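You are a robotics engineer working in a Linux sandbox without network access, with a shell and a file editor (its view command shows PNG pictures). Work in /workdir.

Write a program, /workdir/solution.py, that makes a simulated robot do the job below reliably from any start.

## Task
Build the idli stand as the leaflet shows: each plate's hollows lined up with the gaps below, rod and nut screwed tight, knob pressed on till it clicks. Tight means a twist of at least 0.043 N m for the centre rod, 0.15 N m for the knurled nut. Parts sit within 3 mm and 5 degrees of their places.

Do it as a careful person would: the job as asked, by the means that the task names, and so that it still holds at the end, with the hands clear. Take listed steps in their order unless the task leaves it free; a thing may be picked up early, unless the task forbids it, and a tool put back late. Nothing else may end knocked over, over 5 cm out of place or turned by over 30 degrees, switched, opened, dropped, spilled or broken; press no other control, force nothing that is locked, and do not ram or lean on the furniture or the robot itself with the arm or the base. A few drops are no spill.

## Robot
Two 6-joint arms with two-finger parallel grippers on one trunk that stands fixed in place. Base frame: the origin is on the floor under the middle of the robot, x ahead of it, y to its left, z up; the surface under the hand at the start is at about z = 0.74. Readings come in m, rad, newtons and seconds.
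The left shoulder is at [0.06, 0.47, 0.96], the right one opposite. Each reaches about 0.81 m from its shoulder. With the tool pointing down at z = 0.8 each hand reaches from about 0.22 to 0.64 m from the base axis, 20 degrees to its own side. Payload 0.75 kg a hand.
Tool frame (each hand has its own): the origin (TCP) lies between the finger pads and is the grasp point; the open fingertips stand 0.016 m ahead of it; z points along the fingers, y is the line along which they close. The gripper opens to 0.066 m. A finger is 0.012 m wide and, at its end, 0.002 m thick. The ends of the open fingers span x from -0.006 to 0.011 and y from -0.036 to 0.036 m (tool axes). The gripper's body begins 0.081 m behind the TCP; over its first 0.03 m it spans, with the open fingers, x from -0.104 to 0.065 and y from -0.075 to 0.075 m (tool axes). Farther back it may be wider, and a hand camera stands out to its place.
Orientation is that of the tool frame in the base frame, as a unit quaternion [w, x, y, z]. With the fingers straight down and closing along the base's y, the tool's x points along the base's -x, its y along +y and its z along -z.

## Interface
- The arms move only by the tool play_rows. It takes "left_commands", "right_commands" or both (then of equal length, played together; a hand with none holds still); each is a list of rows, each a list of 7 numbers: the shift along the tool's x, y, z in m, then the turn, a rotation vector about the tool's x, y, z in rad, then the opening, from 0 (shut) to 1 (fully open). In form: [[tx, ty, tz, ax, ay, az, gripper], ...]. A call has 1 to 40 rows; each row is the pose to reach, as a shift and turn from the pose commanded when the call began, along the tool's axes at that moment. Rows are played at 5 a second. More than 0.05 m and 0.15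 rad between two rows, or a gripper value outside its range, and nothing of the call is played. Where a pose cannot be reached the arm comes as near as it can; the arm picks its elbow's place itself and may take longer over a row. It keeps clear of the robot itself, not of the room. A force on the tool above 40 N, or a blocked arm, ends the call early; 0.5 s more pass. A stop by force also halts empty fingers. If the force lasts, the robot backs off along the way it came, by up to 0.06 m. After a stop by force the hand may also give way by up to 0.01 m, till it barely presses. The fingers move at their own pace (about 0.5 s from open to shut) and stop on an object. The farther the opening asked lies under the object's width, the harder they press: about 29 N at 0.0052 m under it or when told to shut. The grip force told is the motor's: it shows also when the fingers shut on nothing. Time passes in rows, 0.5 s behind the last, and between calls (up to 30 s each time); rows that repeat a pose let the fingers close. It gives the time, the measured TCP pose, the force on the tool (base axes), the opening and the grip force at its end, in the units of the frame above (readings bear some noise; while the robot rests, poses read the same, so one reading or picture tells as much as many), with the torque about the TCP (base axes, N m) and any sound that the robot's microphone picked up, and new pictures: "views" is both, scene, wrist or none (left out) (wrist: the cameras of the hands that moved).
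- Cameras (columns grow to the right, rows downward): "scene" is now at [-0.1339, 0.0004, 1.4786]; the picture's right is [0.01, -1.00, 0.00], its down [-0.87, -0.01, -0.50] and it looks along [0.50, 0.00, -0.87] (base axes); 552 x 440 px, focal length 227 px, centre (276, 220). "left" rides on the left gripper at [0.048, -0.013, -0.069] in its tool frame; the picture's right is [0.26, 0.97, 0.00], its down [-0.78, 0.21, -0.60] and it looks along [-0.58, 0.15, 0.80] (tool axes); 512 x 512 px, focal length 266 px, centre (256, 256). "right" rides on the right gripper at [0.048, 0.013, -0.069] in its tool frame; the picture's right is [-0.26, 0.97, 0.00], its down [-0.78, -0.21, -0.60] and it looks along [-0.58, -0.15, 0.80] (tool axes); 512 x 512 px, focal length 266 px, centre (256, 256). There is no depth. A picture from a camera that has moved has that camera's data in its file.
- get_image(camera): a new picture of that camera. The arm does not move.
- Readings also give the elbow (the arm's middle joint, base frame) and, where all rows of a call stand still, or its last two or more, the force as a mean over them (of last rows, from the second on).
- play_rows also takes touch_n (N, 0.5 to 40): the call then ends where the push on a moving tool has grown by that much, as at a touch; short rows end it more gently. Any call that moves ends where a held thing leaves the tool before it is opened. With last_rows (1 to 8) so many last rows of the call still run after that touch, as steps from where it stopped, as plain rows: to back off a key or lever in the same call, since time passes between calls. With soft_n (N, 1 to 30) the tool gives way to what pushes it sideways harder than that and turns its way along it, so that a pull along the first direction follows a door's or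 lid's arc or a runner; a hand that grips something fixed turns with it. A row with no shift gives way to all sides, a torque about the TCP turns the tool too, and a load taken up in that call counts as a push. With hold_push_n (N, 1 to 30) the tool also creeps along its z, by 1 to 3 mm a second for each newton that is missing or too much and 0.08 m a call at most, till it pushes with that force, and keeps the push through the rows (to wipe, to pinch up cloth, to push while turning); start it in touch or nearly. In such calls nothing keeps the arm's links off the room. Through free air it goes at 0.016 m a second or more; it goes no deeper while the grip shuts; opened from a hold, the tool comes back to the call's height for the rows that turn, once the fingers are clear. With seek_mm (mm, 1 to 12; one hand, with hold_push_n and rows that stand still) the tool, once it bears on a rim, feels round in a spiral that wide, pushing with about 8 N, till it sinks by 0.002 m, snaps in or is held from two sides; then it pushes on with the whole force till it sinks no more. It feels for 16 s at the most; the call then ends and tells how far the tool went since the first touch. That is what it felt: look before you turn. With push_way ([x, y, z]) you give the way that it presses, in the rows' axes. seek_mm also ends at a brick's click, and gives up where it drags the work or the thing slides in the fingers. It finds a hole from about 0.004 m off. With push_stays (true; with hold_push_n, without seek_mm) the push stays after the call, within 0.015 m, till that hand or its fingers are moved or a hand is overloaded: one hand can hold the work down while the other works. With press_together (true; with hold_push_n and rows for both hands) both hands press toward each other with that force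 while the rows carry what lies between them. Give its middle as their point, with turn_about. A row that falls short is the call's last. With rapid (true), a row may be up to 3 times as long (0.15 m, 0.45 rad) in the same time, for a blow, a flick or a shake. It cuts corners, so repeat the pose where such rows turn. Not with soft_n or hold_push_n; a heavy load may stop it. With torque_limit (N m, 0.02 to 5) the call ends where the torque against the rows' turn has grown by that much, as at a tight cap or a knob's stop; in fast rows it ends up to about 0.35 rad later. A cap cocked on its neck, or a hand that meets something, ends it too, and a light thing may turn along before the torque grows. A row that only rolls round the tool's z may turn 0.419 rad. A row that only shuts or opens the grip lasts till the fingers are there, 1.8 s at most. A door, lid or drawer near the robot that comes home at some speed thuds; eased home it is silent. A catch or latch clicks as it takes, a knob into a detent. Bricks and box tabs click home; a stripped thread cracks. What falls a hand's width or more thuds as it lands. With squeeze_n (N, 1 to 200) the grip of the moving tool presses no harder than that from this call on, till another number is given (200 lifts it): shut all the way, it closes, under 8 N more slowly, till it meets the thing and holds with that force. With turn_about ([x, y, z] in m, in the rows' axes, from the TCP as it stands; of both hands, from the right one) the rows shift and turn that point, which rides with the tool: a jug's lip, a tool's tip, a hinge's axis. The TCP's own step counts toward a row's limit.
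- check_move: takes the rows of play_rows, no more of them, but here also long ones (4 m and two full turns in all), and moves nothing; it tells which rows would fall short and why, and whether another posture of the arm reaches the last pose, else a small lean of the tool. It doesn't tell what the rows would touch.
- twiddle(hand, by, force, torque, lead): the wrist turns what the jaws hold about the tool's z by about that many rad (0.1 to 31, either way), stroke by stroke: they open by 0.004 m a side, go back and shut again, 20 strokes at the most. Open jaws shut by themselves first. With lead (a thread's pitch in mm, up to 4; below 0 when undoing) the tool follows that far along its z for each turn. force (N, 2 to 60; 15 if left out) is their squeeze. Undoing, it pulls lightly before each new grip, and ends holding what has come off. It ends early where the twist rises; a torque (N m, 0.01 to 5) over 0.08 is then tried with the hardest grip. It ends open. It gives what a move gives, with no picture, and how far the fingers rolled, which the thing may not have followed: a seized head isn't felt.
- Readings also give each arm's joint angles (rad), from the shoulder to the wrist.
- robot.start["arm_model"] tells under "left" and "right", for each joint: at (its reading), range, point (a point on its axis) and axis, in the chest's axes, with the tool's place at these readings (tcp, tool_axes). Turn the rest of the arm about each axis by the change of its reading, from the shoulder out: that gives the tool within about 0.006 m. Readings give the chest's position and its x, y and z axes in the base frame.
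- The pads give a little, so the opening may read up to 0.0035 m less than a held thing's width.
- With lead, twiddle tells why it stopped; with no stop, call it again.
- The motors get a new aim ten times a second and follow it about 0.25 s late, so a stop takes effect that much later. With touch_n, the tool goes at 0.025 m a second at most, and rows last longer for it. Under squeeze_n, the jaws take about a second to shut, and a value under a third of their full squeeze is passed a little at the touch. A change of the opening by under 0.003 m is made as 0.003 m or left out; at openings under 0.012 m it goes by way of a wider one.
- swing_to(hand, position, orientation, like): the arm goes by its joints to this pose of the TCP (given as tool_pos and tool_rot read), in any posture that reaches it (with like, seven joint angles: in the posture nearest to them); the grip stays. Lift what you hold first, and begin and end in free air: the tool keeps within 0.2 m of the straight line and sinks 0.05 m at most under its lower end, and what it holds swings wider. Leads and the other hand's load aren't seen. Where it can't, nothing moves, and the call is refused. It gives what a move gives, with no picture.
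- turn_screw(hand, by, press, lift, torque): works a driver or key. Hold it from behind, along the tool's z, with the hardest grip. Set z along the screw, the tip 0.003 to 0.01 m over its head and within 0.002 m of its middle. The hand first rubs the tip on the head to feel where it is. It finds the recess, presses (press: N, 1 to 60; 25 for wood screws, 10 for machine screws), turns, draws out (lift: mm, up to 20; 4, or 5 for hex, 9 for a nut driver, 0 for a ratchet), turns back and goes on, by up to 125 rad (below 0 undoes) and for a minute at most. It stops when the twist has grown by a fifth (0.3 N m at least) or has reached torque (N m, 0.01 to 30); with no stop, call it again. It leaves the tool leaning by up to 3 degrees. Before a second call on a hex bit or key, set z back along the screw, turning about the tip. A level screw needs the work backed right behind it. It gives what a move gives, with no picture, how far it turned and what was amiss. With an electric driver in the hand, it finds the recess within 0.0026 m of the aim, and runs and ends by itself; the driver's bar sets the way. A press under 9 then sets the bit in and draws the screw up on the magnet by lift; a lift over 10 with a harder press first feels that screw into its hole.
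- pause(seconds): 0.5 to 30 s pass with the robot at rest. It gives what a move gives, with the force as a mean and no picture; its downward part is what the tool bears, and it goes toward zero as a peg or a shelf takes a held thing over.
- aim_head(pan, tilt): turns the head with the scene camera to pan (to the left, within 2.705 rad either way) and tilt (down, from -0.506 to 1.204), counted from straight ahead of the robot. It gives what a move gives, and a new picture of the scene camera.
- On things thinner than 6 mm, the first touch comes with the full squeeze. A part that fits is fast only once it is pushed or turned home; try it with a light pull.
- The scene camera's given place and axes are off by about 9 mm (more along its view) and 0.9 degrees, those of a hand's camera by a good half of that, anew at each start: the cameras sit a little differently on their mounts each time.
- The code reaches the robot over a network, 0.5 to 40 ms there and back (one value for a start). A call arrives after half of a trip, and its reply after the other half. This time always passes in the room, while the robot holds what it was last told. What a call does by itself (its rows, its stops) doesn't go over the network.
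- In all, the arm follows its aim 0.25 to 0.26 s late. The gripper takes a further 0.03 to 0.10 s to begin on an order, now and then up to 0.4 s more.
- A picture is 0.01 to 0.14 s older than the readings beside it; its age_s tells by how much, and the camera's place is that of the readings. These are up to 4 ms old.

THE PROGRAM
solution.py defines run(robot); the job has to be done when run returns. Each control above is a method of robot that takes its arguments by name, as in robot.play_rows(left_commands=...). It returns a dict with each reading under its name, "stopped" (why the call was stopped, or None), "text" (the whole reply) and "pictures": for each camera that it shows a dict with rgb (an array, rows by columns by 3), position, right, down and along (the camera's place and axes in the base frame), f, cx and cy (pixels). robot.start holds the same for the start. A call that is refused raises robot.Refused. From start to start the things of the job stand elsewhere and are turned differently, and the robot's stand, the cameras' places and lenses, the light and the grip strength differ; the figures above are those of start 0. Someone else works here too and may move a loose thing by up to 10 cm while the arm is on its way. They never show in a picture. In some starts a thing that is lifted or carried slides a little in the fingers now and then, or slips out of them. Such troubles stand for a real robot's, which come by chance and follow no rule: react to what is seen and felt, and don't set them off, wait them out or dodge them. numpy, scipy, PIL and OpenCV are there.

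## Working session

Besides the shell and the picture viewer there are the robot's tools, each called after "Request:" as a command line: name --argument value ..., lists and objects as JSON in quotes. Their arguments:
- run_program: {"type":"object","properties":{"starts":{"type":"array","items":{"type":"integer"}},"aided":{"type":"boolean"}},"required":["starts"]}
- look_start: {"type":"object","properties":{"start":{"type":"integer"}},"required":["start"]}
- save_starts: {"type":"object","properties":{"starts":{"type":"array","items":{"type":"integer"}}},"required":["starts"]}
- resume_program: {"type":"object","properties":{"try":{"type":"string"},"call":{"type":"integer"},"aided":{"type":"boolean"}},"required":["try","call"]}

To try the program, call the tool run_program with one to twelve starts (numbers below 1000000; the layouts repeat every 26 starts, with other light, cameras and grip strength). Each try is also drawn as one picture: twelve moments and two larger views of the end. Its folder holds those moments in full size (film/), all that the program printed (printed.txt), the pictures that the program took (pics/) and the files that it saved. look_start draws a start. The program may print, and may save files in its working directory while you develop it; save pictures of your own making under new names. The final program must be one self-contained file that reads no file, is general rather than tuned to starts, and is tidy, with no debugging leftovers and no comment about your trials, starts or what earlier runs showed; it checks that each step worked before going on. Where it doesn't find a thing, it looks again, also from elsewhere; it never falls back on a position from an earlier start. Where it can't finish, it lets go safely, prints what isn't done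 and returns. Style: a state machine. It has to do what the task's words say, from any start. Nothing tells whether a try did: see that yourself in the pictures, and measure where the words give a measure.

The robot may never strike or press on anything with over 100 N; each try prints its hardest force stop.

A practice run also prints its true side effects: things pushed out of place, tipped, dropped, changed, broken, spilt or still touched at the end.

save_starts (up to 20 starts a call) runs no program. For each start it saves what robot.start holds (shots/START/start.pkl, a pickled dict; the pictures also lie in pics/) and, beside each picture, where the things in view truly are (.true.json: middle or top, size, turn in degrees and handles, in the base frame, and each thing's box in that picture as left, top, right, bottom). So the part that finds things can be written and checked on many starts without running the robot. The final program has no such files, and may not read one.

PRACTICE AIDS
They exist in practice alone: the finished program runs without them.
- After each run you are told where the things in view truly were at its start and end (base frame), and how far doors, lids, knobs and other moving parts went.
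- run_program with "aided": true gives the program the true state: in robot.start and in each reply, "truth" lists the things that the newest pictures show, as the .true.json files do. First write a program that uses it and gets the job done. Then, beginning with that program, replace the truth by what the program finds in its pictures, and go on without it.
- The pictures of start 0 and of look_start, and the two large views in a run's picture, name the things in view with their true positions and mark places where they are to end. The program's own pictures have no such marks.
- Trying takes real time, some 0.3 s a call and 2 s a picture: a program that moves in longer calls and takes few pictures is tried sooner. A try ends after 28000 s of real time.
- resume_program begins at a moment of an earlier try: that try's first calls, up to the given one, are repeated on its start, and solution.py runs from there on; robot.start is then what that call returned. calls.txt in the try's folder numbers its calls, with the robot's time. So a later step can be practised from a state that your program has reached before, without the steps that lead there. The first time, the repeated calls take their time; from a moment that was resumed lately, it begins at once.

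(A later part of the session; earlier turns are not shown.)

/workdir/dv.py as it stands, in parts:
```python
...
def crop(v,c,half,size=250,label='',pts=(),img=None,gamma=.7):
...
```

Request:
run_program --starts '[188,198,193,196,184,185,189,192,194,197,199,202]'

```text
start 188: the program ran to its end; ended at 2049 s after 1038 calls; force stops 0; side effects: none; picture: runs/067_start188/film.png
truly, at the start (base frame, m): three-legged stand foot middle [0.484, -0.063, 0.766], turned -103.0 degrees; idli plate middle [0.541, 0.364, 0.764], turned 84.0 degrees; spacer sleeve middle [0.39, 0.115, 0.759], turned 3.0 degrees; idli plate middle [0.343, 0.358, 0.764], turned 170.0 degrees; idli plate middle [0.52, 0.136, 0.764], turned -49.0 degrees; spacer sleeve middle [0.363, 0.161, 0.759], turned 130.0 degrees; idli plate middle [0.61, -0.401, 0.763], turned -15.0 degrees; idli plate middle [0.334, -0.365, 0.764], turned -24.0 degrees; centre rod middle [0.345, 0.084, 0.845], turned -89.0 degrees; knurled nut middle [0.319, -0.056, 0.758], turned 66.0 degrees; black lifting knob middle [0.665, -0.11, 0.753], turned -57.0 degrees; green work board middle [0.447, -0.04, 0.755], turned -89.0 degrees; idli stand leaflet middle [0.744, 0.256, 0.873], turned -88.0 degrees
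truly, at the end (base frame, m): three-legged stand foot middle [0.32, 0.028, 0.766], turned -150.0 degrees; idli plate middle [0.327, 0.017, 0.819], turned 30.0 degrees; idli plate middle [0.327, 0.017, 0.903], turned -151.0 degrees; idli plate middle [0.327, 0.017, 0.791], turned 90.0 degrees; idli plate middle [0.327, 0.017, 0.847], turned 90.0 degrees; spacer sleeve middle [0.327, 0.017, 0.922], turned 81.0 degrees; idli plate middle [0.327, 0.017, 0.875], turned 30.0 degrees; knurled nut middle [0.327, 0.017, 0.938], turned 89.0 degrees; black lifting knob middle [0.327, 0.017, 0.96], turned 36.0 degrees
TIGHTEN_ROD: the rod doesn't get tight

start 198: the program ran to its end; ended at 1716 s after 903 calls; force stops 0; side effects: none; picture: runs/067_start198/film.png
truly, at the start (base frame, m): three-legged stand foot middle [0.528, 0.029, 0.766], turned 24.0 degrees; idli plate middle [0.531, 0.4, 0.764], turned -80.0 degrees; spacer sleeve middle [0.312, 0.193, 0.759], turned -59.0 degrees; idli plate middle [0.359, 0.395, 0.764], turned -15.0 degrees; spacer sleeve middle [0.264, -0.032, 0.747], turned 2.0 degrees; idli plate middle [0.52, 0.225, 0.764], turned -50.0 degrees; spacer sleeve middle [0.526, -0.183, 0.759], turned 69.0 degrees; idli plate middle [0.606, -0.302, 0.762], turned -94.0 degrees; spacer sleeve middle [0.562, -0.093, 0.759], turned 92.0 degrees; idli plate middle [0.334, -0.31, 0.764], turned -177.0 degrees; spacer sleeve middle [0.317, -0.082, 0.759], turned 96.0 degrees; wide washer middle [0.445, -0.085, 0.763], turned -90.0 degrees; centre rod middle [0.345, 0.175, 0.845], turned -90.0 degrees; knurled nut middle [0.515, -0.124, 0.758], turned 71.0 degrees; black lifting knob middle [0.667, -0.111, 0.753], turned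 144.0 degrees; green work board middle [0.445, 0.05, 0.755], turned -90.0 degrees
truly, at the end (base frame, m): three-legged stand foot middle [0.379, 0.077, 0.766], turned 109.0 degrees; idli plate middle [0.367, 0.073, 0.847], turned -132.0 degrees; idli plate middle [0.367, 0.074, 0.903], turned -132.0 degrees; idli plate middle [0.367, 0.073, 0.791], turned 110.0 degrees; idli plate middle [0.367, 0.073, 0.819], turned -71.0 degrees; spacer sleeve middle [0.367, 0.073, 0.922], turned -176.0 degrees; idli plate middle [0.367, 0.073, 0.875], turned -73.0 degrees; knurled nut middle [0.367, 0.073, 0.938], turned 8.0 degrees; black lifting knob middle [0.367, 0.073, 0.96], turned 14.0 degrees

start 193: the program ran to its end; ended at 1812 s after 969 calls; force stops 0; side effects: none; picture: runs/067_start193/film.png
truly, at the start (base frame, m): three-legged stand foot middle [0.459, 0.022, 0.766], turned 93.0 degrees; idli plate middle [0.531, 0.4, 0.764], turned -80.0 degrees; spacer sleeve middle [0.321, 0.042, 0.759], turned -32.0 degrees; idli plate middle [0.359, 0.395, 0.764], turned -15.0 degrees; spacer sleeve middle [0.366, -0.018, 0.759], turned -119.0 degrees; idli plate middle [0.515, 0.198, 0.764], turned 75.0 degrees; spacer sleeve middle [0.253, -0.152, 0.748], turned -95.0 degrees; idli plate middle [0.626, -0.309, 0.76], turned -6.0 degrees; spacer sleeve middle [0.402, -0.192, 0.759], turned 149.0 degrees; idli plate middle [0.389, -0.36, 0.763], turned -86.0 degrees; spacer sleeve middle [0.501, -0.218, 0.759], turned 19.0 degrees; wide washer middle [0.445, -0.085, 0.763], turned -90.0 degrees; centre rod middle [0.345, 0.175, 0.845], turned -90.0 degrees; knurled nut middle [0.624, -0.184, 0.752], turned 72.0 degrees;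 black lifting knob middle [0.393, -0.149, 0.765], turned 98.0 degrees; green work board middle [0.445, 0.05, 0.755], turned -90.0 degrees
truly, at the end (base frame, m): three-legged stand foot middle [0.343, 0.123, 0.766], turned 87.0 degrees; idli plate middle [0.33, 0.124, 0.819], turned -94.0 degrees; idli plate middle [0.33, 0.124, 0.903], turned 86.0 degrees; idli plate middle [0.33, 0.123, 0.791], turned 86.0 degrees; spacer sleeve middle [0.33, 0.124, 0.922], turned -17.0 degrees; idli plate middle [0.33, 0.124, 0.847], turned -36.0 degrees; idli plate middle [0.33, 0.124, 0.875], turned -94.0 degrees; knurled nut middle [0.33, 0.124, 0.938], turned 143.0 degrees; black lifting knob middle [0.33, 0.124, 0.96], turned 9.0 degrees
THREAD: a straight move is out of reach

start 196: the program ran to its end; ended at 1794 s after 954 calls; force stops 0; side effects: none; picture: runs/067_start196/film.png
truly, at the start (base frame, m): three-legged stand foot middle [0.559, -0.227, 0.766], turned -93.0 degrees; idli plate middle [0.53, 0.3, 0.764], turned -81.0 degrees; idli plate middle [0.335, 0.334, 0.764], turned 165.0 degrees; spacer sleeve middle [0.297, -0.072, 0.759], turned 70.0 degrees; idli plate middle [0.455, 0.111, 0.764], turned 5.0 degrees; spacer sleeve middle [0.384, -0.239, 0.759], turned 75.0 degrees; idli plate middle [0.564, -0.485, 0.761], turned -155.0 degrees; spacer sleeve middle [0.287, 0.067, 0.759], turned -104.0 degrees; idli plate middle [0.345, -0.45, 0.764], turned -118.0 degrees; wide washer middle [0.436, -0.184, 0.763], turned -91.0 degrees; centre rod middle [0.34, 0.078, 0.845], turned -91.0 degrees; knurled nut middle [0.282, 0.022, 0.758], turned 6.0 degrees; black lifting knob middle [0.597, -0.032, 0.765], turned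 -67.0 degrees
truly, at the end (base frame, m): three-legged stand foot middle [0.31, -0.097, 0.766], turned -33.0 degrees; idli plate middle [0.317, -0.087, 0.847], turned -154.0 degrees; idli plate middle [0.317, -0.087, 0.875], turned 26.0 degrees; idli plate middle [0.317, -0.086, 0.791], turned 86.0 degrees; idli plate middle [0.317, -0.086, 0.819], turned -94.0 degrees; idli plate middle [0.317, -0.087, 0.903], turned -155.0 degrees; spacer sleeve middle [0.317, -0.087, 0.922], turned 32.0 degrees; wide washer middle [0.317, -0.087, 0.931], turned -44.0 degrees; centre rod middle [0.317, -0.087, 0.865], turned -105.0 degrees; knurled nut middle [0.317, -0.087, 0.938], turned -5.0 degrees; black lifting knob middle [0.317, -0.087, 0.96], turned -58.0 degrees
PICK: the sleeve is not where it was

start 184: the program ran to its end; ended at 1753 s after 913 calls; force stops 0; side effects: none; picture: runs/067_start184/film.png
truly, at the start (base frame, m): three-legged stand foot middle [0.522, 0.0, 0.766], turned -90.0 degrees; idli plate middle [0.581, 0.35, 0.764], turned -80.0 degrees; spacer sleeve middle [0.307, 0.238, 0.748], turned -90.0 degrees; idli plate middle [0.383, 0.413, 0.764], turned -175.0 degrees; spacer sleeve middle [0.442, -0.088, 0.759], turned -170.0 degrees; idli plate middle [0.57, 0.175, 0.764], turned -50.0 degrees; spacer sleeve middle [0.414, 0.027, 0.759], turned -144.0 degrees; idli plate middle [0.682, -0.32, 0.761], turned -97.0 degrees; spacer sleeve middle [0.651, -0.117, 0.759], turned -116.0 degrees; idli plate middle [0.374, -0.372, 0.764], turned -98.0 degrees; spacer sleeve middle [0.316, -0.177, 0.747], turned -146.0 degrees; wide washer middle [0.495, -0.135, 0.763], turned -90.0 degrees; centre rod middle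 [0.395, 0.125, 0.845], turned -90.0 degrees; knurled nut middle [0.31, -0.001, 0.746], turned 125.0 degrees; black lifting knob middle [0.642, -0.204, 0.765], turned -3.0 degrees; green work board middle [0.495, 0.0, 0.755], turned -90.0 degrees
truly, at the end (base frame, m): three-legged stand foot middle [0.396, 0.07, 0.766], turned -120.0 degrees; idli plate middle [0.407, 0.063, 0.819], turned 60.0 degrees; idli plate middle [0.407, 0.063, 0.875], turned 179.0 degrees; idli plate middle [0.407, 0.063, 0.791], turned 0.0 degrees; idli plate middle [0.407, 0.063, 0.847], turned -121.0 degrees; idli plate middle [0.407, 0.063, 0.903], turned -122.0 degrees; spacer sleeve middle [0.407, 0.063, 0.922], turned -84.0 degrees; knurled nut middle [0.407, 0.063, 0.938], turned 106.0 degrees; black lifting knob middle [0.407, 0.063, 0.96], turned -8.0 degrees

start 185: the program ran to its end; ended at 1719 s after 909 calls; force stops 0; side effects: none; picture: runs/067_start185/film.png
truly, at the start (base frame, m): three-legged stand foot middle [0.523, -0.106, 0.766], turned -89.0 degrees; idli plate middle [0.577, 0.244, 0.764], turned -79.0 degrees; spacer sleeve middle [0.315, 0.003, 0.747], turned -153.0 degrees; idli plate middle [0.373, 0.301, 0.763], turned 113.0 degrees; spacer sleeve middle [0.342, -0.101, 0.759], turned 6.0 degrees; idli plate middle [0.568, 0.069, 0.764], turned -49.0 degrees; spacer sleeve middle [0.676, -0.113, 0.748], turned 91.0 degrees; idli plate middle [0.63, -0.521, 0.762], turned -62.0 degrees; spacer sleeve middle [0.369, -0.339, 0.759], turned 80.0 degrees; idli plate middle [0.401, -0.546, 0.761], turned -86.0 degrees; spacer sleeve middle [0.404, -0.427, 0.759], turned -87.0 degrees; wide washer middle [0.497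, -0.242, 0.763], turned -89.0 degrees; centre rod middle [0.394, 0.017, 0.845], turned -89.0 degrees; knurled nut middle [0.562, -0.211, 0.758], turned 152.0 degrees; black lifting knob middle [0.379, -0.222, 0.765], turned -126.0 degrees; green work board middle [0.496, -0.107, 0.755], turned -89.0 degrees
truly, at the end (base frame, m): three-legged stand foot middle [0.426, 0.157, 0.766], turned -158.0 degrees; idli plate middle [0.431, 0.145, 0.819], turned -97.0 degrees; idli plate middle [0.431, 0.145, 0.847], turned 81.0 degrees; idli plate middle [0.43, 0.146, 0.791], turned -39.0 degrees; spacer sleeve middle [0.431, 0.146, 0.922], turned 0.0 degrees; idli plate middle [0.431, 0.146, 0.875], turned 21.0 degrees; idli plate middle [0.431, 0.146, 0.903], turned -159.0 degrees; knurled nut middle [0.43, 0.145, 0.938], turned -161.0 degrees; black lifting knob middle [0.43, 0.145, 0.96], turned -9.0 degrees

start 189: the program ran to its end; ended at 2066 s after 1063 calls; force stops 0; side effects: none; picture: runs/067_start189/film.png
truly, at the start (base frame, m): three-legged stand foot middle [0.472, -0.1, 0.766], turned -90.0 degrees; idli plate middle [0.531, 0.25, 0.764], turned -80.0 degrees; spacer sleeve middle [0.388, -0.038, 0.759], turned -95.0 degrees; idli plate middle [0.359, 0.245, 0.764], turned -15.0 degrees; spacer sleeve middle [0.289, 0.111, 0.759], turned -27.0 degrees; idli plate middle [0.52, 0.075, 0.764], turned -50.0 degrees; spacer sleeve middle [0.309, 0.034, 0.759], turned 44.0 degrees; idli plate middle [0.514, -0.5, 0.764], turned -164.0 degrees; spacer sleeve middle [0.26, -0.188, 0.748], turned 94.0 degrees; idli plate middle [0.338, -0.456, 0.764], turned -1.0 degrees; spacer sleeve middle [0.582, -0.269, 0.759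], turned -163.0 degrees; wide washer middle [0.445, -0.235, 0.763], turned -90.0 degrees; centre rod middle [0.345, 0.025, 0.845], turned -90.0 degrees; knurled nut middle [0.525, -0.202, 0.758], turned -20.0 degrees; black lifting knob middle [0.323, -0.075, 0.765], turned -68.0 degrees; green work board middle [0.445, -0.1, 0.755], turned -90.0 degrees
truly, at the end (base frame, m): three-legged stand foot middle [0.358, -0.076, 0.766], turned -127.0 degrees; idli plate middle [0.368, -0.084, 0.847], turned 111.0 degrees; idli plate middle [0.368, -0.084, 0.875], turned 51.0 degrees; idli plate middle [0.368, -0.083, 0.791], turned -127.0 degrees; idli plate middle [0.368, -0.083, 0.819], turned -69.0 degrees; spacer sleeve middle [0.368, -0.084, 0.922], turned -10.0 degrees; idli plate middle [0.368, -0.084, 0.903], turned -10.0 degrees; spacer sleeve middle [0.368, -0.083, 0.894], turned -125.0 degrees; centre rod middle [0.368, -0.084, 0.865], turned -98.0 degrees; knurled nut middle [0.368, -0.084, 0.938], turned -51.0 degrees; black lifting knob middle [0.368, -0.084, 0.96], turned -60.0 degrees
PICK: the right arm fell short
PICK: the plate is not where it was
THREAD: the washer is not in the fingers

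start 192: the program ran to its end; ended at 1825 s after 961 calls; force stops 0; side effects: none; picture: runs/067_start192/film.png
truly, at the start (base frame, m): three-legged stand foot middle [0.483, 0.009, 0.766], turned 94.0 degrees; idli plate middle [0.519, 0.393, 0.764], turned -80.0 degrees; spacer sleeve middle [0.338, -0.004, 0.759], turned -112.0 degrees; idli plate middle [0.331, 0.479, 0.762], turned -103.0 degrees; spacer sleeve middle [0.267, 0.095, 0.759], turned 170.0 degrees; idli plate middle [0.508, 0.218, 0.764], turned -50.0 degrees; spacer sleeve middle [0.5, -0.11, 0.759], turned 24.0 degrees; idli plate middle [0.598, -0.269, 0.761], turned 69.0 degrees; spacer sleeve middle [0.347, 0.102, 0.759], turned -42.0 degrees; idli plate middle [0.328, -0.307, 0.764], turned 88.0 degrees; spacer sleeve middle [0.356, 0.031, 0.759], turned -112.0 degrees; wide washer middle [0.432, -0.092, 0.763], turned -90.0 degrees; centre rod middle [0.333, 0.169, 0.845], turned -90.0 degrees; knurled nut middle [0.368, -0.161, 0.758], turned -180.0 degrees; black lifting knob middle [0.586, 0.029, 0.765], turned -94.0 degrees; green work board middle [0.432, 0.043, 0.755], turned -90.0 degrees
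truly, at the end (base frame, m): three-legged stand foot middle [0.39, 0.146, 0.766], turned 164.0 degrees; idli plate middle [0.387, 0.134, 0.819], turned 104.0 degrees; idli plate middle [0.387, 0.134, 0.875], turned -136.0 degrees; idli plate middle [0.386, 0.134, 0.791], turned -76.0 degrees; spacer sleeve middle [0.387, 0.134, 0.922], turned -57.0 degrees; idli plate middle [0.387, 0.134, 0.847], turned 44.0 degrees; idli plate middle [0.387, 0.134, 0.903], turned 164.0 degrees; knurled nut middle [0.386, 0.134, 0.938], turned 59.0 degrees; black lifting knob middle [0.386, 0.134, 0.96], turned -42.0 degrees
PICK: the foot is not where it was

start 194: the program ran to its end; ended at 1623 s after 873 calls; force stops 0; side effects: none; picture: runs/067_start194/film.png
truly, at the start (base frame, m): three-legged stand foot middle [0.546, -0.136, 0.766], turned -172.0 degrees; idli plate middle [0.54, 0.344, 0.761], turned 0.0 degrees; spacer sleeve middle [0.339, 0.099, 0.759], turned -179.0 degrees; idli plate middle [0.333, 0.278, 0.764], turned -104.0 degrees; spacer sleeve middle [0.262, 0.088, 0.748], turned 87.0 degrees; idli plate middle [0.52, 0.075, 0.764], turned -50.0 degrees; idli plate middle [0.621, -0.353, 0.758], turned -142.0 degrees; idli plate middle [0.327, -0.534, 0.762], turned 159.0 degrees; spacer sleeve middle [0.378, -0.271, 0.759], turned 75.0 degrees; wide washer middle [0.445, -0.235, 0.763], turned -90.0 degrees; centre rod middle [0.345, 0.025, 0.845], turned -90.0 degrees; knurled nut middle [0.463, -0.35, 0.758], turned 127.0 degrees; black lifting knob middle [0.331, -0.174, 0.765], turned 138.0 degrees; green work board middle [0.445, -0.1, 0.755], turned -90.0 degrees
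truly, at the end (base frame, m): three-legged stand foot middle [0.324, -0.036, 0.766], turned -152.0 degrees; idli plate middle [0.331, -0.047, 0.819], turned 28.0 degrees; idli plate middle [0.331, -0.047, 0.875], turned 147.0 degrees; idli plate middle [0.331, -0.047, 0.791], turned -152.0 degrees; idli plate middle [0.331, -0.047, 0.847], turned -32.0 degrees; spacer sleeve middle [0.331, -0.047, 0.922], turned -82.0 degrees; idli plate middle [0.331, -0.047, 0.903], turned -33.0 degrees; spacer sleeve middle [0.331, -0.047, 0.894], turned 22.0 degrees; wide washer middle [0.33, -0.047, 0.931], turned -61.0 degrees; centre rod middle [0.33, -0.047, 0.865], turned -93.0 degrees; knurled nut middle [0.33, -0.047, 0.938], turned 128.0 degrees; black lifting knob middle [0.33, -0.047, 0.96], turned 60.0 degrees

start 197: the program ran to its end; ended at 1743 s after 964 calls; force stops 0; side effects: none; picture: runs/067_start197/film.png
truly, at the start (base frame, m): three-legged stand foot middle [0.472, 0.0, 0.766], turned -90.0 degrees; idli plate middle [0.531, 0.35, 0.764], turned -80.0 degrees; spacer sleeve middle [0.393, -0.054, 0.759], turned 37.0 degrees; idli plate middle [0.348, 0.421, 0.762], turned -92.0 degrees; spacer sleeve middle [0.282, 0.146, 0.759], turned 2.0 degrees; idli plate middle [0.52, 0.175, 0.764], turned -50.0 degrees; spacer sleeve middle [0.303, 0.07, 0.759], turned -55.0 degrees; idli plate middle [0.575, -0.327, 0.764], turned 0.0 degrees; spacer sleeve middle [0.586, -0.057, 0.759], turned -89.0 degrees; idli plate middle [0.383, -0.326, 0.764], turned 92.0 degrees; spacer sleeve middle [0.551, 0.009, 0.759], turned -133.0 degrees; wide washer middle [0.445, -0.135, 0.763], turned -90.0 degrees; centre rod middle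 [0.345, 0.125, 0.845], turned -90.0 degrees; knurled nut middle [0.63, -0.068, 0.746], turned -29.0 degrees; black lifting knob middle [0.399, -0.16, 0.765], turned -146.0 degrees; green work board middle [0.445, 0.0, 0.755], turned -90.0 degrees
truly, at the end (base frame, m): three-legged stand foot middle [0.391, 0.07, 0.766], turned -76.0 degrees; idli plate middle [0.404, 0.074, 0.819], turned -137.0 degrees; idli plate middle [0.404, 0.073, 0.903], turned 163.0 degrees; idli plate middle [0.404, 0.074, 0.791], turned -75.0 degrees; idli plate middle [0.404, 0.073, 0.847], turned -77.0 degrees; spacer sleeve middle [0.404, 0.073, 0.922], turned -102.0 degrees; idli plate middle [0.404, 0.073, 0.875], turned -138.0 degrees; knurled nut middle [0.404, 0.073, 0.938], turned -41.0 degrees; black lifting knob middle [0.404, 0.073, 0.96], turned -13.0 degrees

start 199: the program ran to its end; ended at 1709 s after 915 calls; force stops 0; side effects: none; picture: runs/067_start199/film.png
truly, at the start (base frame, m): three-legged stand foot middle [0.483, -0.012, 0.766], turned 0.0 degrees; idli plate middle [0.58, 0.357, 0.764], turned -80.0 degrees; spacer sleeve middle [0.391, 0.03, 0.759], turned 10.0 degrees; idli plate middle [0.408, 0.351, 0.764], turned -15.0 degrees; spacer sleeve middle [0.372, -0.016, 0.759], turned 30.0 degrees; idli plate middle [0.57, 0.182, 0.764], turned -50.0 degrees; spacer sleeve middle [0.439, 0.08, 0.759], turned -10.0 degrees; idli plate middle [0.626, -0.423, 0.762], turned 158.0 degrees; spacer sleeve middle [0.652, -0.177, 0.759], turned -22.0 degrees; idli plate middle [0.412, -0.339, 0.764], turned -65.0 degrees; spacer sleeve middle [0.337, 0.014, 0.759], turned -160.0 degrees; wide washer middle [0.497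, -0.128, 0.763], turned -90.0 degrees; centre rod middle [0.395, 0.131, 0.845], turned -90.0 degrees; knurled nut middle [0.637, -0.1, 0.758], turned -85.0 degrees; black lifting knob middle [0.549, -0.101, 0.765], turned 118.0 degrees; green work board middle [0.496, 0.007, 0.755], turned -90.0 degrees
truly, at the end (base frame, m): three-legged stand foot middle [0.371, -0.097, 0.766], turned -32.0 degrees; idli plate middle [0.377, -0.086, 0.819], turned -92.0 degrees; idli plate middle [0.378, -0.086, 0.903], turned -32.0 degrees; idli plate middle [0.377, -0.086, 0.847], turned -152.0 degrees; idli plate middle [0.377, -0.086, 0.791], turned 89.0 degrees; spacer sleeve middle [0.377, -0.086, 0.922], turned 56.0 degrees; idli plate middle [0.377, -0.086, 0.875], turned 28.0 degrees; centre rod middle [0.377, -0.086, 0.865], turned -135.0 degrees; knurled nut middle [0.377, -0.086, 0.938], turned -109.0 degrees; black lifting knob middle [0.377, -0.086, 0.96], turned 134.0 degrees

start 202: the program ran to its end; ended at 1818 s after 970 calls; force stops 0; side effects: none; picture: runs/067_start202/film.png
truly, at the start (base frame, m): three-legged stand foot middle [0.539, -0.122, 0.766], turned 90.0 degrees; idli plate middle [0.62, 0.251, 0.764], turned -80.0 degrees; spacer sleeve middle [0.476, 0.053, 0.759], turned 74.0 degrees; idli plate middle [0.448, 0.245, 0.764], turned -15.0 degrees; spacer sleeve middle [0.357, -0.054, 0.748], turned -89.0 degrees; idli plate middle [0.61, 0.076, 0.764], turned -50.0 degrees; spacer sleeve middle [0.647, -0.316, 0.759], turned -19.0 degrees; idli plate middle [0.676, -0.453, 0.764], turned 174.0 degrees; spacer sleeve middle [0.455, -0.177, 0.759], turned -180.0 degrees; idli plate middle [0.422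, -0.449, 0.764], turned -92.0 degrees; spacer sleeve middle [0.604, -0.212, 0.759], turned 19.0 degrees; wide washer middle [0.537, -0.235, 0.763], turned -90.0 degrees; centre rod middle [0.435, 0.025, 0.845], turned -90.0 degrees; knurled nut middle [0.433, -0.032, 0.758], turned 53.0 degrees; black lifting knob middle [0.666, -0.177, 0.765], turned 61.0 degrees; green work board middle [0.536, -0.1, 0.755], turned -90.0 degrees
truly, at the end (base frame, m): three-legged stand foot middle [0.428, -0.139, 0.766], turned 91.0 degrees; idli plate middle [0.416, -0.139, 0.903], turned -30.0 degrees; idli plate middle [0.416, -0.139, 0.875], turned -89.0 degrees; idli plate middle [0.416, -0.139, 0.847], turned -149.0 degrees; spacer sleeve middle [0.416, -0.139, 0.922], turned -29.0 degrees; idli plate middle [0.416, -0.139, 0.791], turned -148.0 degrees; idli plate middle [0.416, -0.138, 0.819], turned 151.0 degrees; wide washer middle [0.416, -0.139, 0.931], turned -67.0 degrees; centre rod middle [0.415, -0.139, 0.865], turned -97.0 degrees; knurled nut middle [0.415, -0.139, 0.938], turned 61.0 degrees; black lifting knob middle [0.415, -0.139, 0.96], turned 79.0 degrees
PICK: the left arm was stopped: stopped in row 4 (left hand): the held thing left the tool; the commanded pose is now the measured one
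```

```bash
cd /workdir && cmp solution.py bak/solution_067.py && echo same && ls runs | grep 067 && ls runs/067_start189 && grep -nE "open\(|truth|pickle|json|np\.load|imwrite|\.save\(" solution.py | head; wc -l solution.py
```

```text
same
067_start184
067_start185
067_start188
067_start189
067_start192
067_start193
067_start194
067_start196
067_start197
067_start198
067_start199
067_start202
calls.txt
film
film.png
pics
printed.txt
solution.py
2277 solution.py
```

View /workdir/runs/067_start189/film.png

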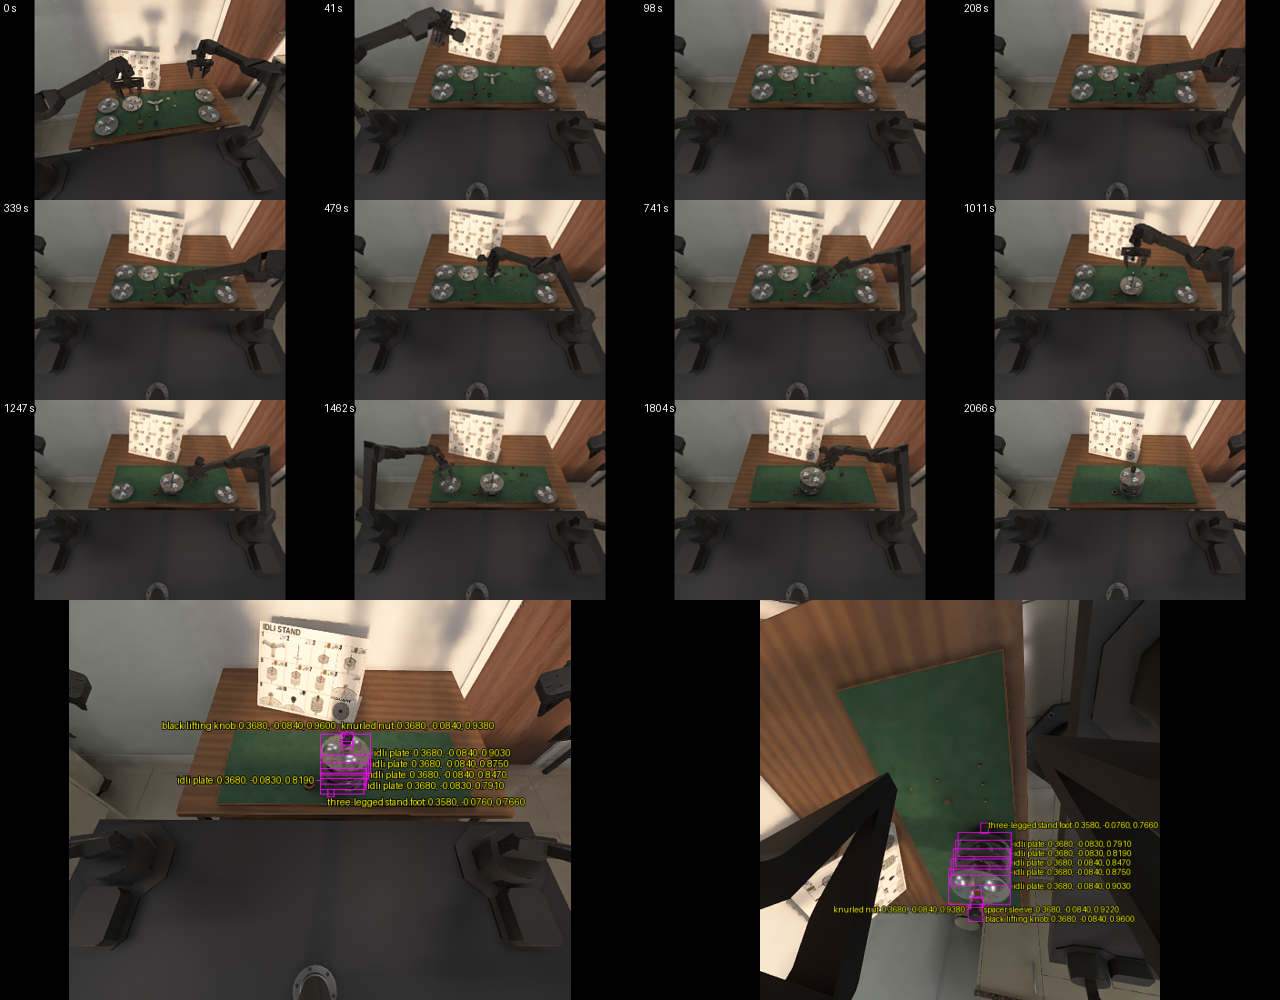

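```bash
cd /workdir && for s in 184 185 188 189 192 193 194 196 197 198 199 202; do echo "== $s"; cat runs/067_start$s/printed.txt | cut -c1-200 | tail -8; done; ls runs/067_start189/film; ls runs/067_start189/pics | tail -40
```

```text
== 184
== 185
== 188
TIGHTEN_ROD: the rod doesn't get tight
== 189
PICK: the right arm fell short
PICK: the plate is not where it was
THREAD: the washer is not in the fingers
== 192
PICK: the foot is not where it was
== 193
THREAD: a straight move is out of reach
== 194
== 196
PICK: the sleeve is not where it was
== 197
== 198
== 199
== 202
PICK: the left arm was stopped: stopped in row 4 (left hand): the held thing left the tool; the commanded pose is now the measured one
00_0s.png
01_41s.png
02_98s.png
03_208s.png
04_339s.png
05_479s.png
06_741s.png
07_1011s.png
08_1247s.png
09_1462s.png
10_1804s.png
11_2066s.png
786_right.json
786_right.png
801_right.json
801_right.png
830_right.json
830_right.png
832_right.json
832_right.png
834_right.json
834_right.png
849_right.json
849_right.png
875_right.json
875_right.png
877_right.json
877_right.png
879_right.json
879_right.png
881_right.json
881_right.png
892_right.json
892_right.png
915_right.json
915_right.png
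917_right.json
917_right.png
919_right.json
919_right.png
927_right.json
927_right.png
949_right.json
949_right.png
951_right.json
951_right.png
953_right.json
953_right.png
965_right.json
965_right.png
983_right.json
983_right.png
```

View /workdir/runs/067_start202/film.png

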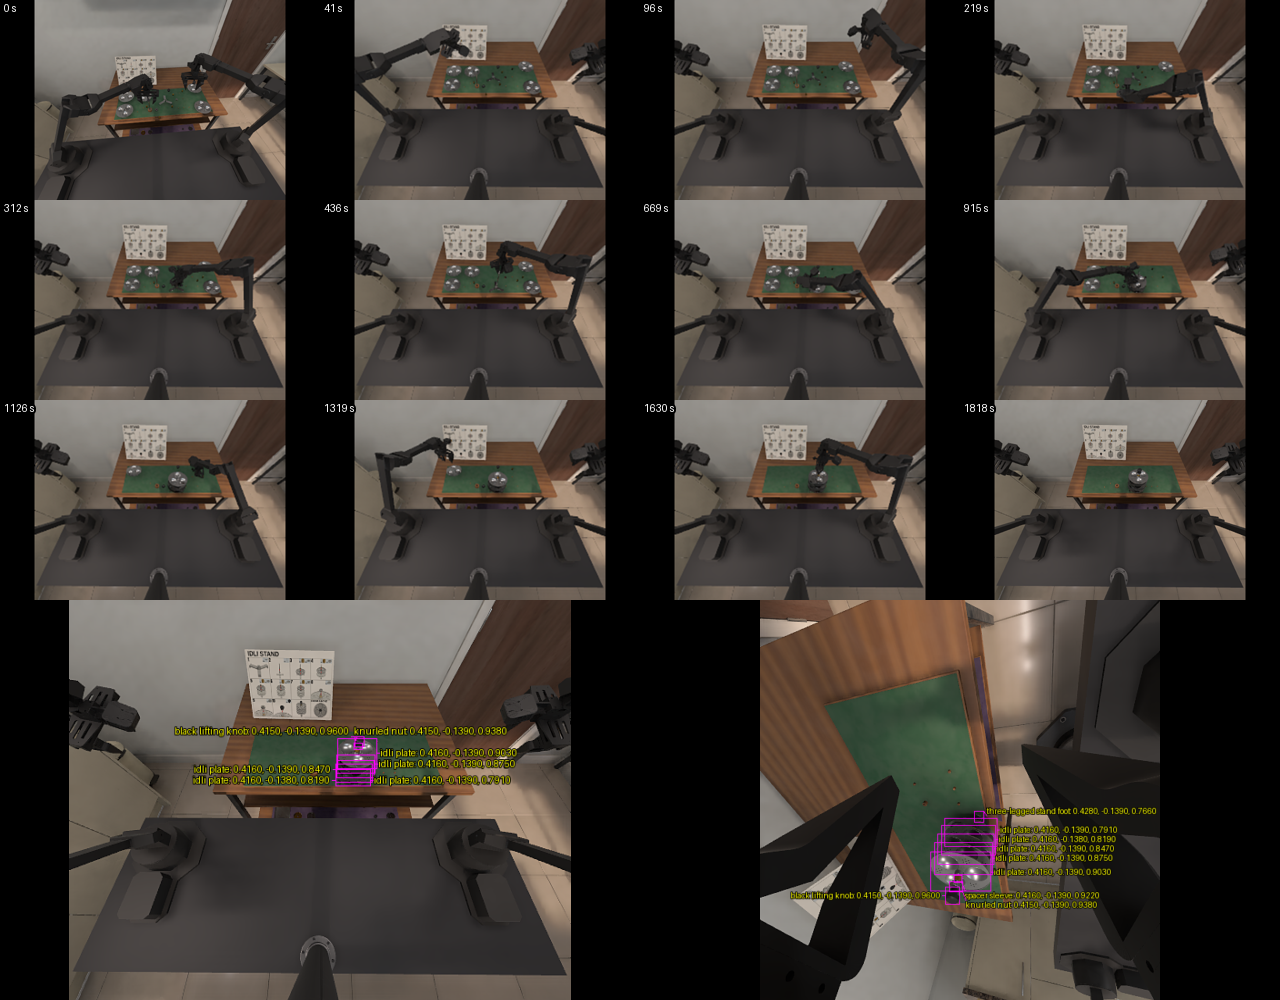

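```bash
cd /workdir && ls runs/067_start189/pics | grep png | sort -n | tail -48 | tr '\n' ' '; echo; tail -330 runs/067_start189/calls.txt | cut -c1-110 | grep -nE "twiddle|get_image|swing|wrist" | tail -70
```

```text
700_left.png 702_left.png 704_left.png 707_left.png 709_left.png 711_left.png 713_left.png 715_left.png 720_right.png 722_right.png 724_right.png 726_right.png 728_right.png 730_right.png 732_right.png 735_right.png 739_left.png 741_left.png 743_left.png 752_left.png 778_left.png 782_right.png 784_right.png 786_right.png 801_right.png 830_right.png 832_right.png 834_right.png 849_right.png 875_right.png 877_right.png 879_right.png 881_right.png 892_right.png 915_right.png 917_right.png 919_right.png 927_right.png 949_right.png 951_right.png 953_right.png 965_right.png 983_right.png 1074_right.png 1076_right.png 1079_right.png 1088_right.png 1105_right.png 
11:744 1549.5 s swing_to
40:773 1583.5 s swing_to
58:791 1618.8 s swing_to
84:817 1651.3 s swing_to
100:833 1689.0 s swing_to
123:856 1722.2 s swing_to
157:890 1778.1 s swing_to
172:905 1813.0 s swing_to
190:923 1834.7 s swing_to
266:999 1965.2 s swing_to
275:1008 1975.9 s swing_to
293:1026 2017.1 s swing_to
310:1043 2038.2 s swing_to
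329:1062 2060.9 s swing_to
```

```bash
cd /workdir && python3 -c "
from PIL import Image, ImageDraw
ns=[875,881,892,915,919,927,949,953,965,983,1074,1088]
W=Image.new('RGB',(4*400,3*400))
for i,n in enumerate(ns):
    im=Image.open(f'runs/067_start189/pics/{n}_right.png').convert('RGB').crop((96,96,416,416)).resize((400,400),Image.LANCZOS)
    ImageDraw.Draw(im).text((4,4),str(n),fill=(255,255,0))
    W.paste(im,((i%4)*400,(i//4)*400))
W.save('/tmp/w189.png')
"
```

```text
(no output)
```

View /tmp/w189.png

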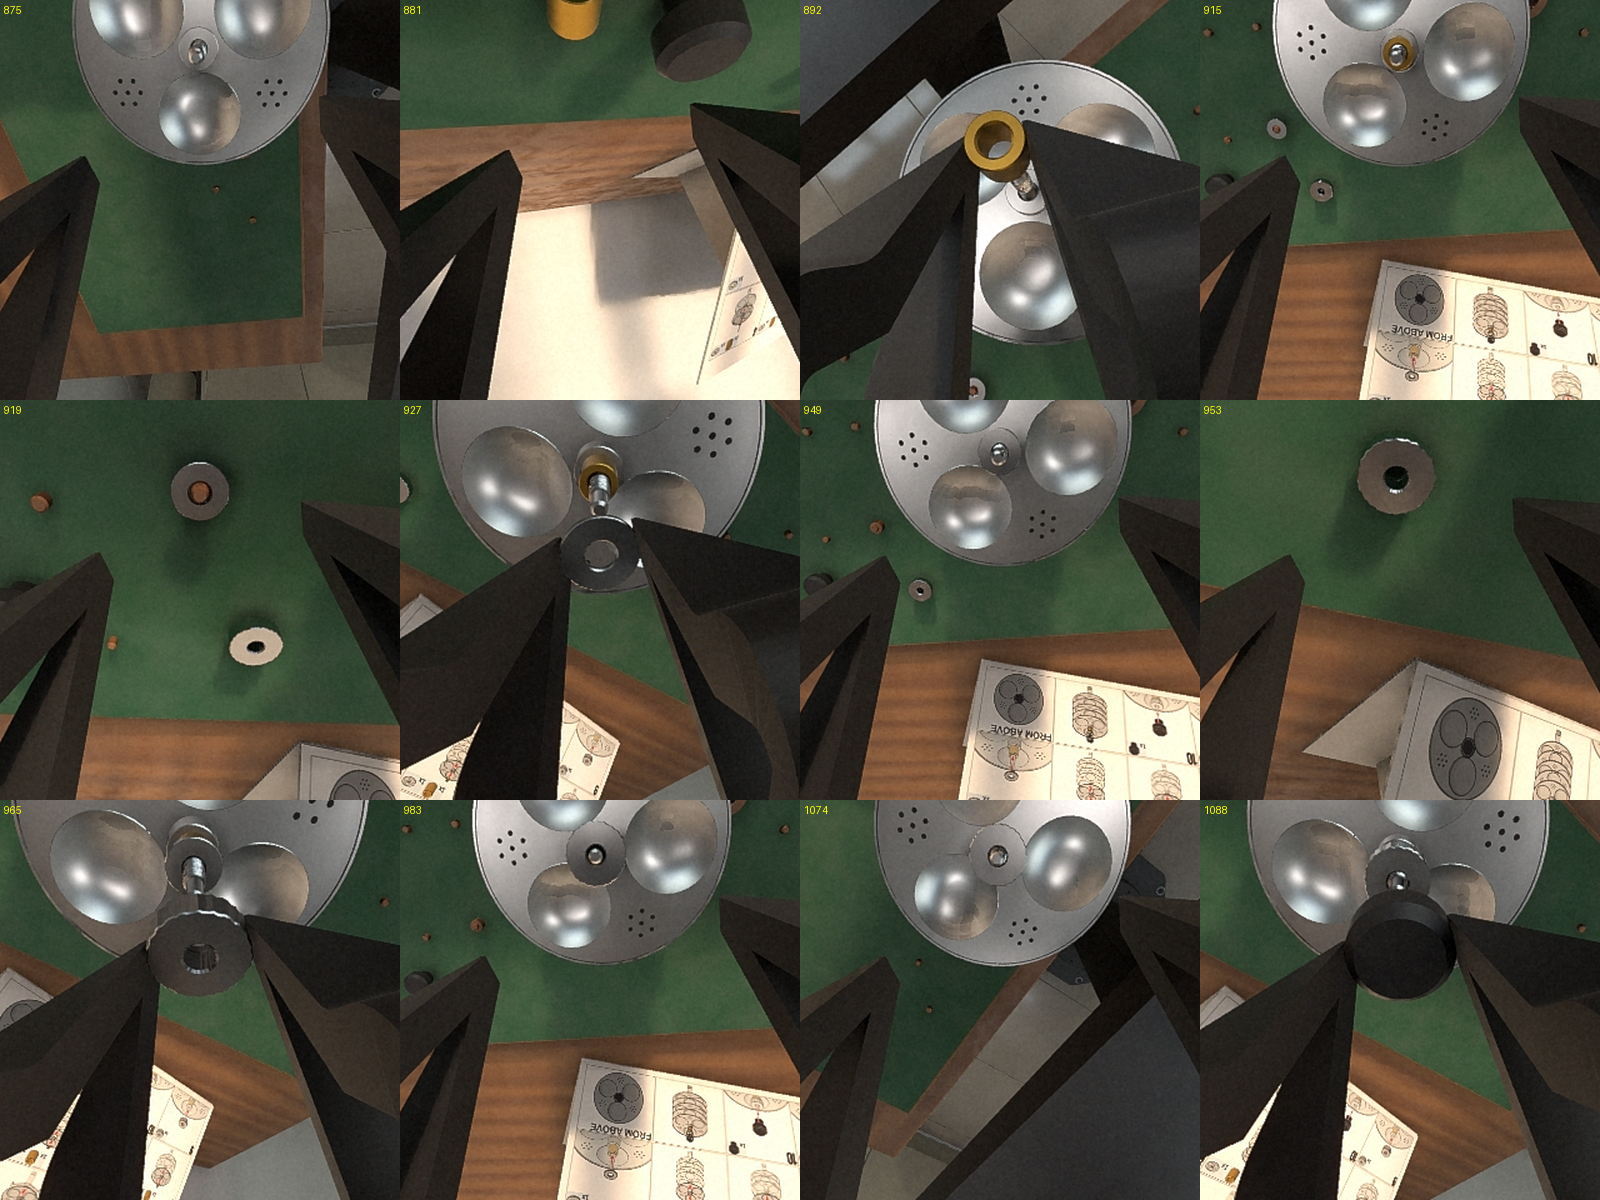

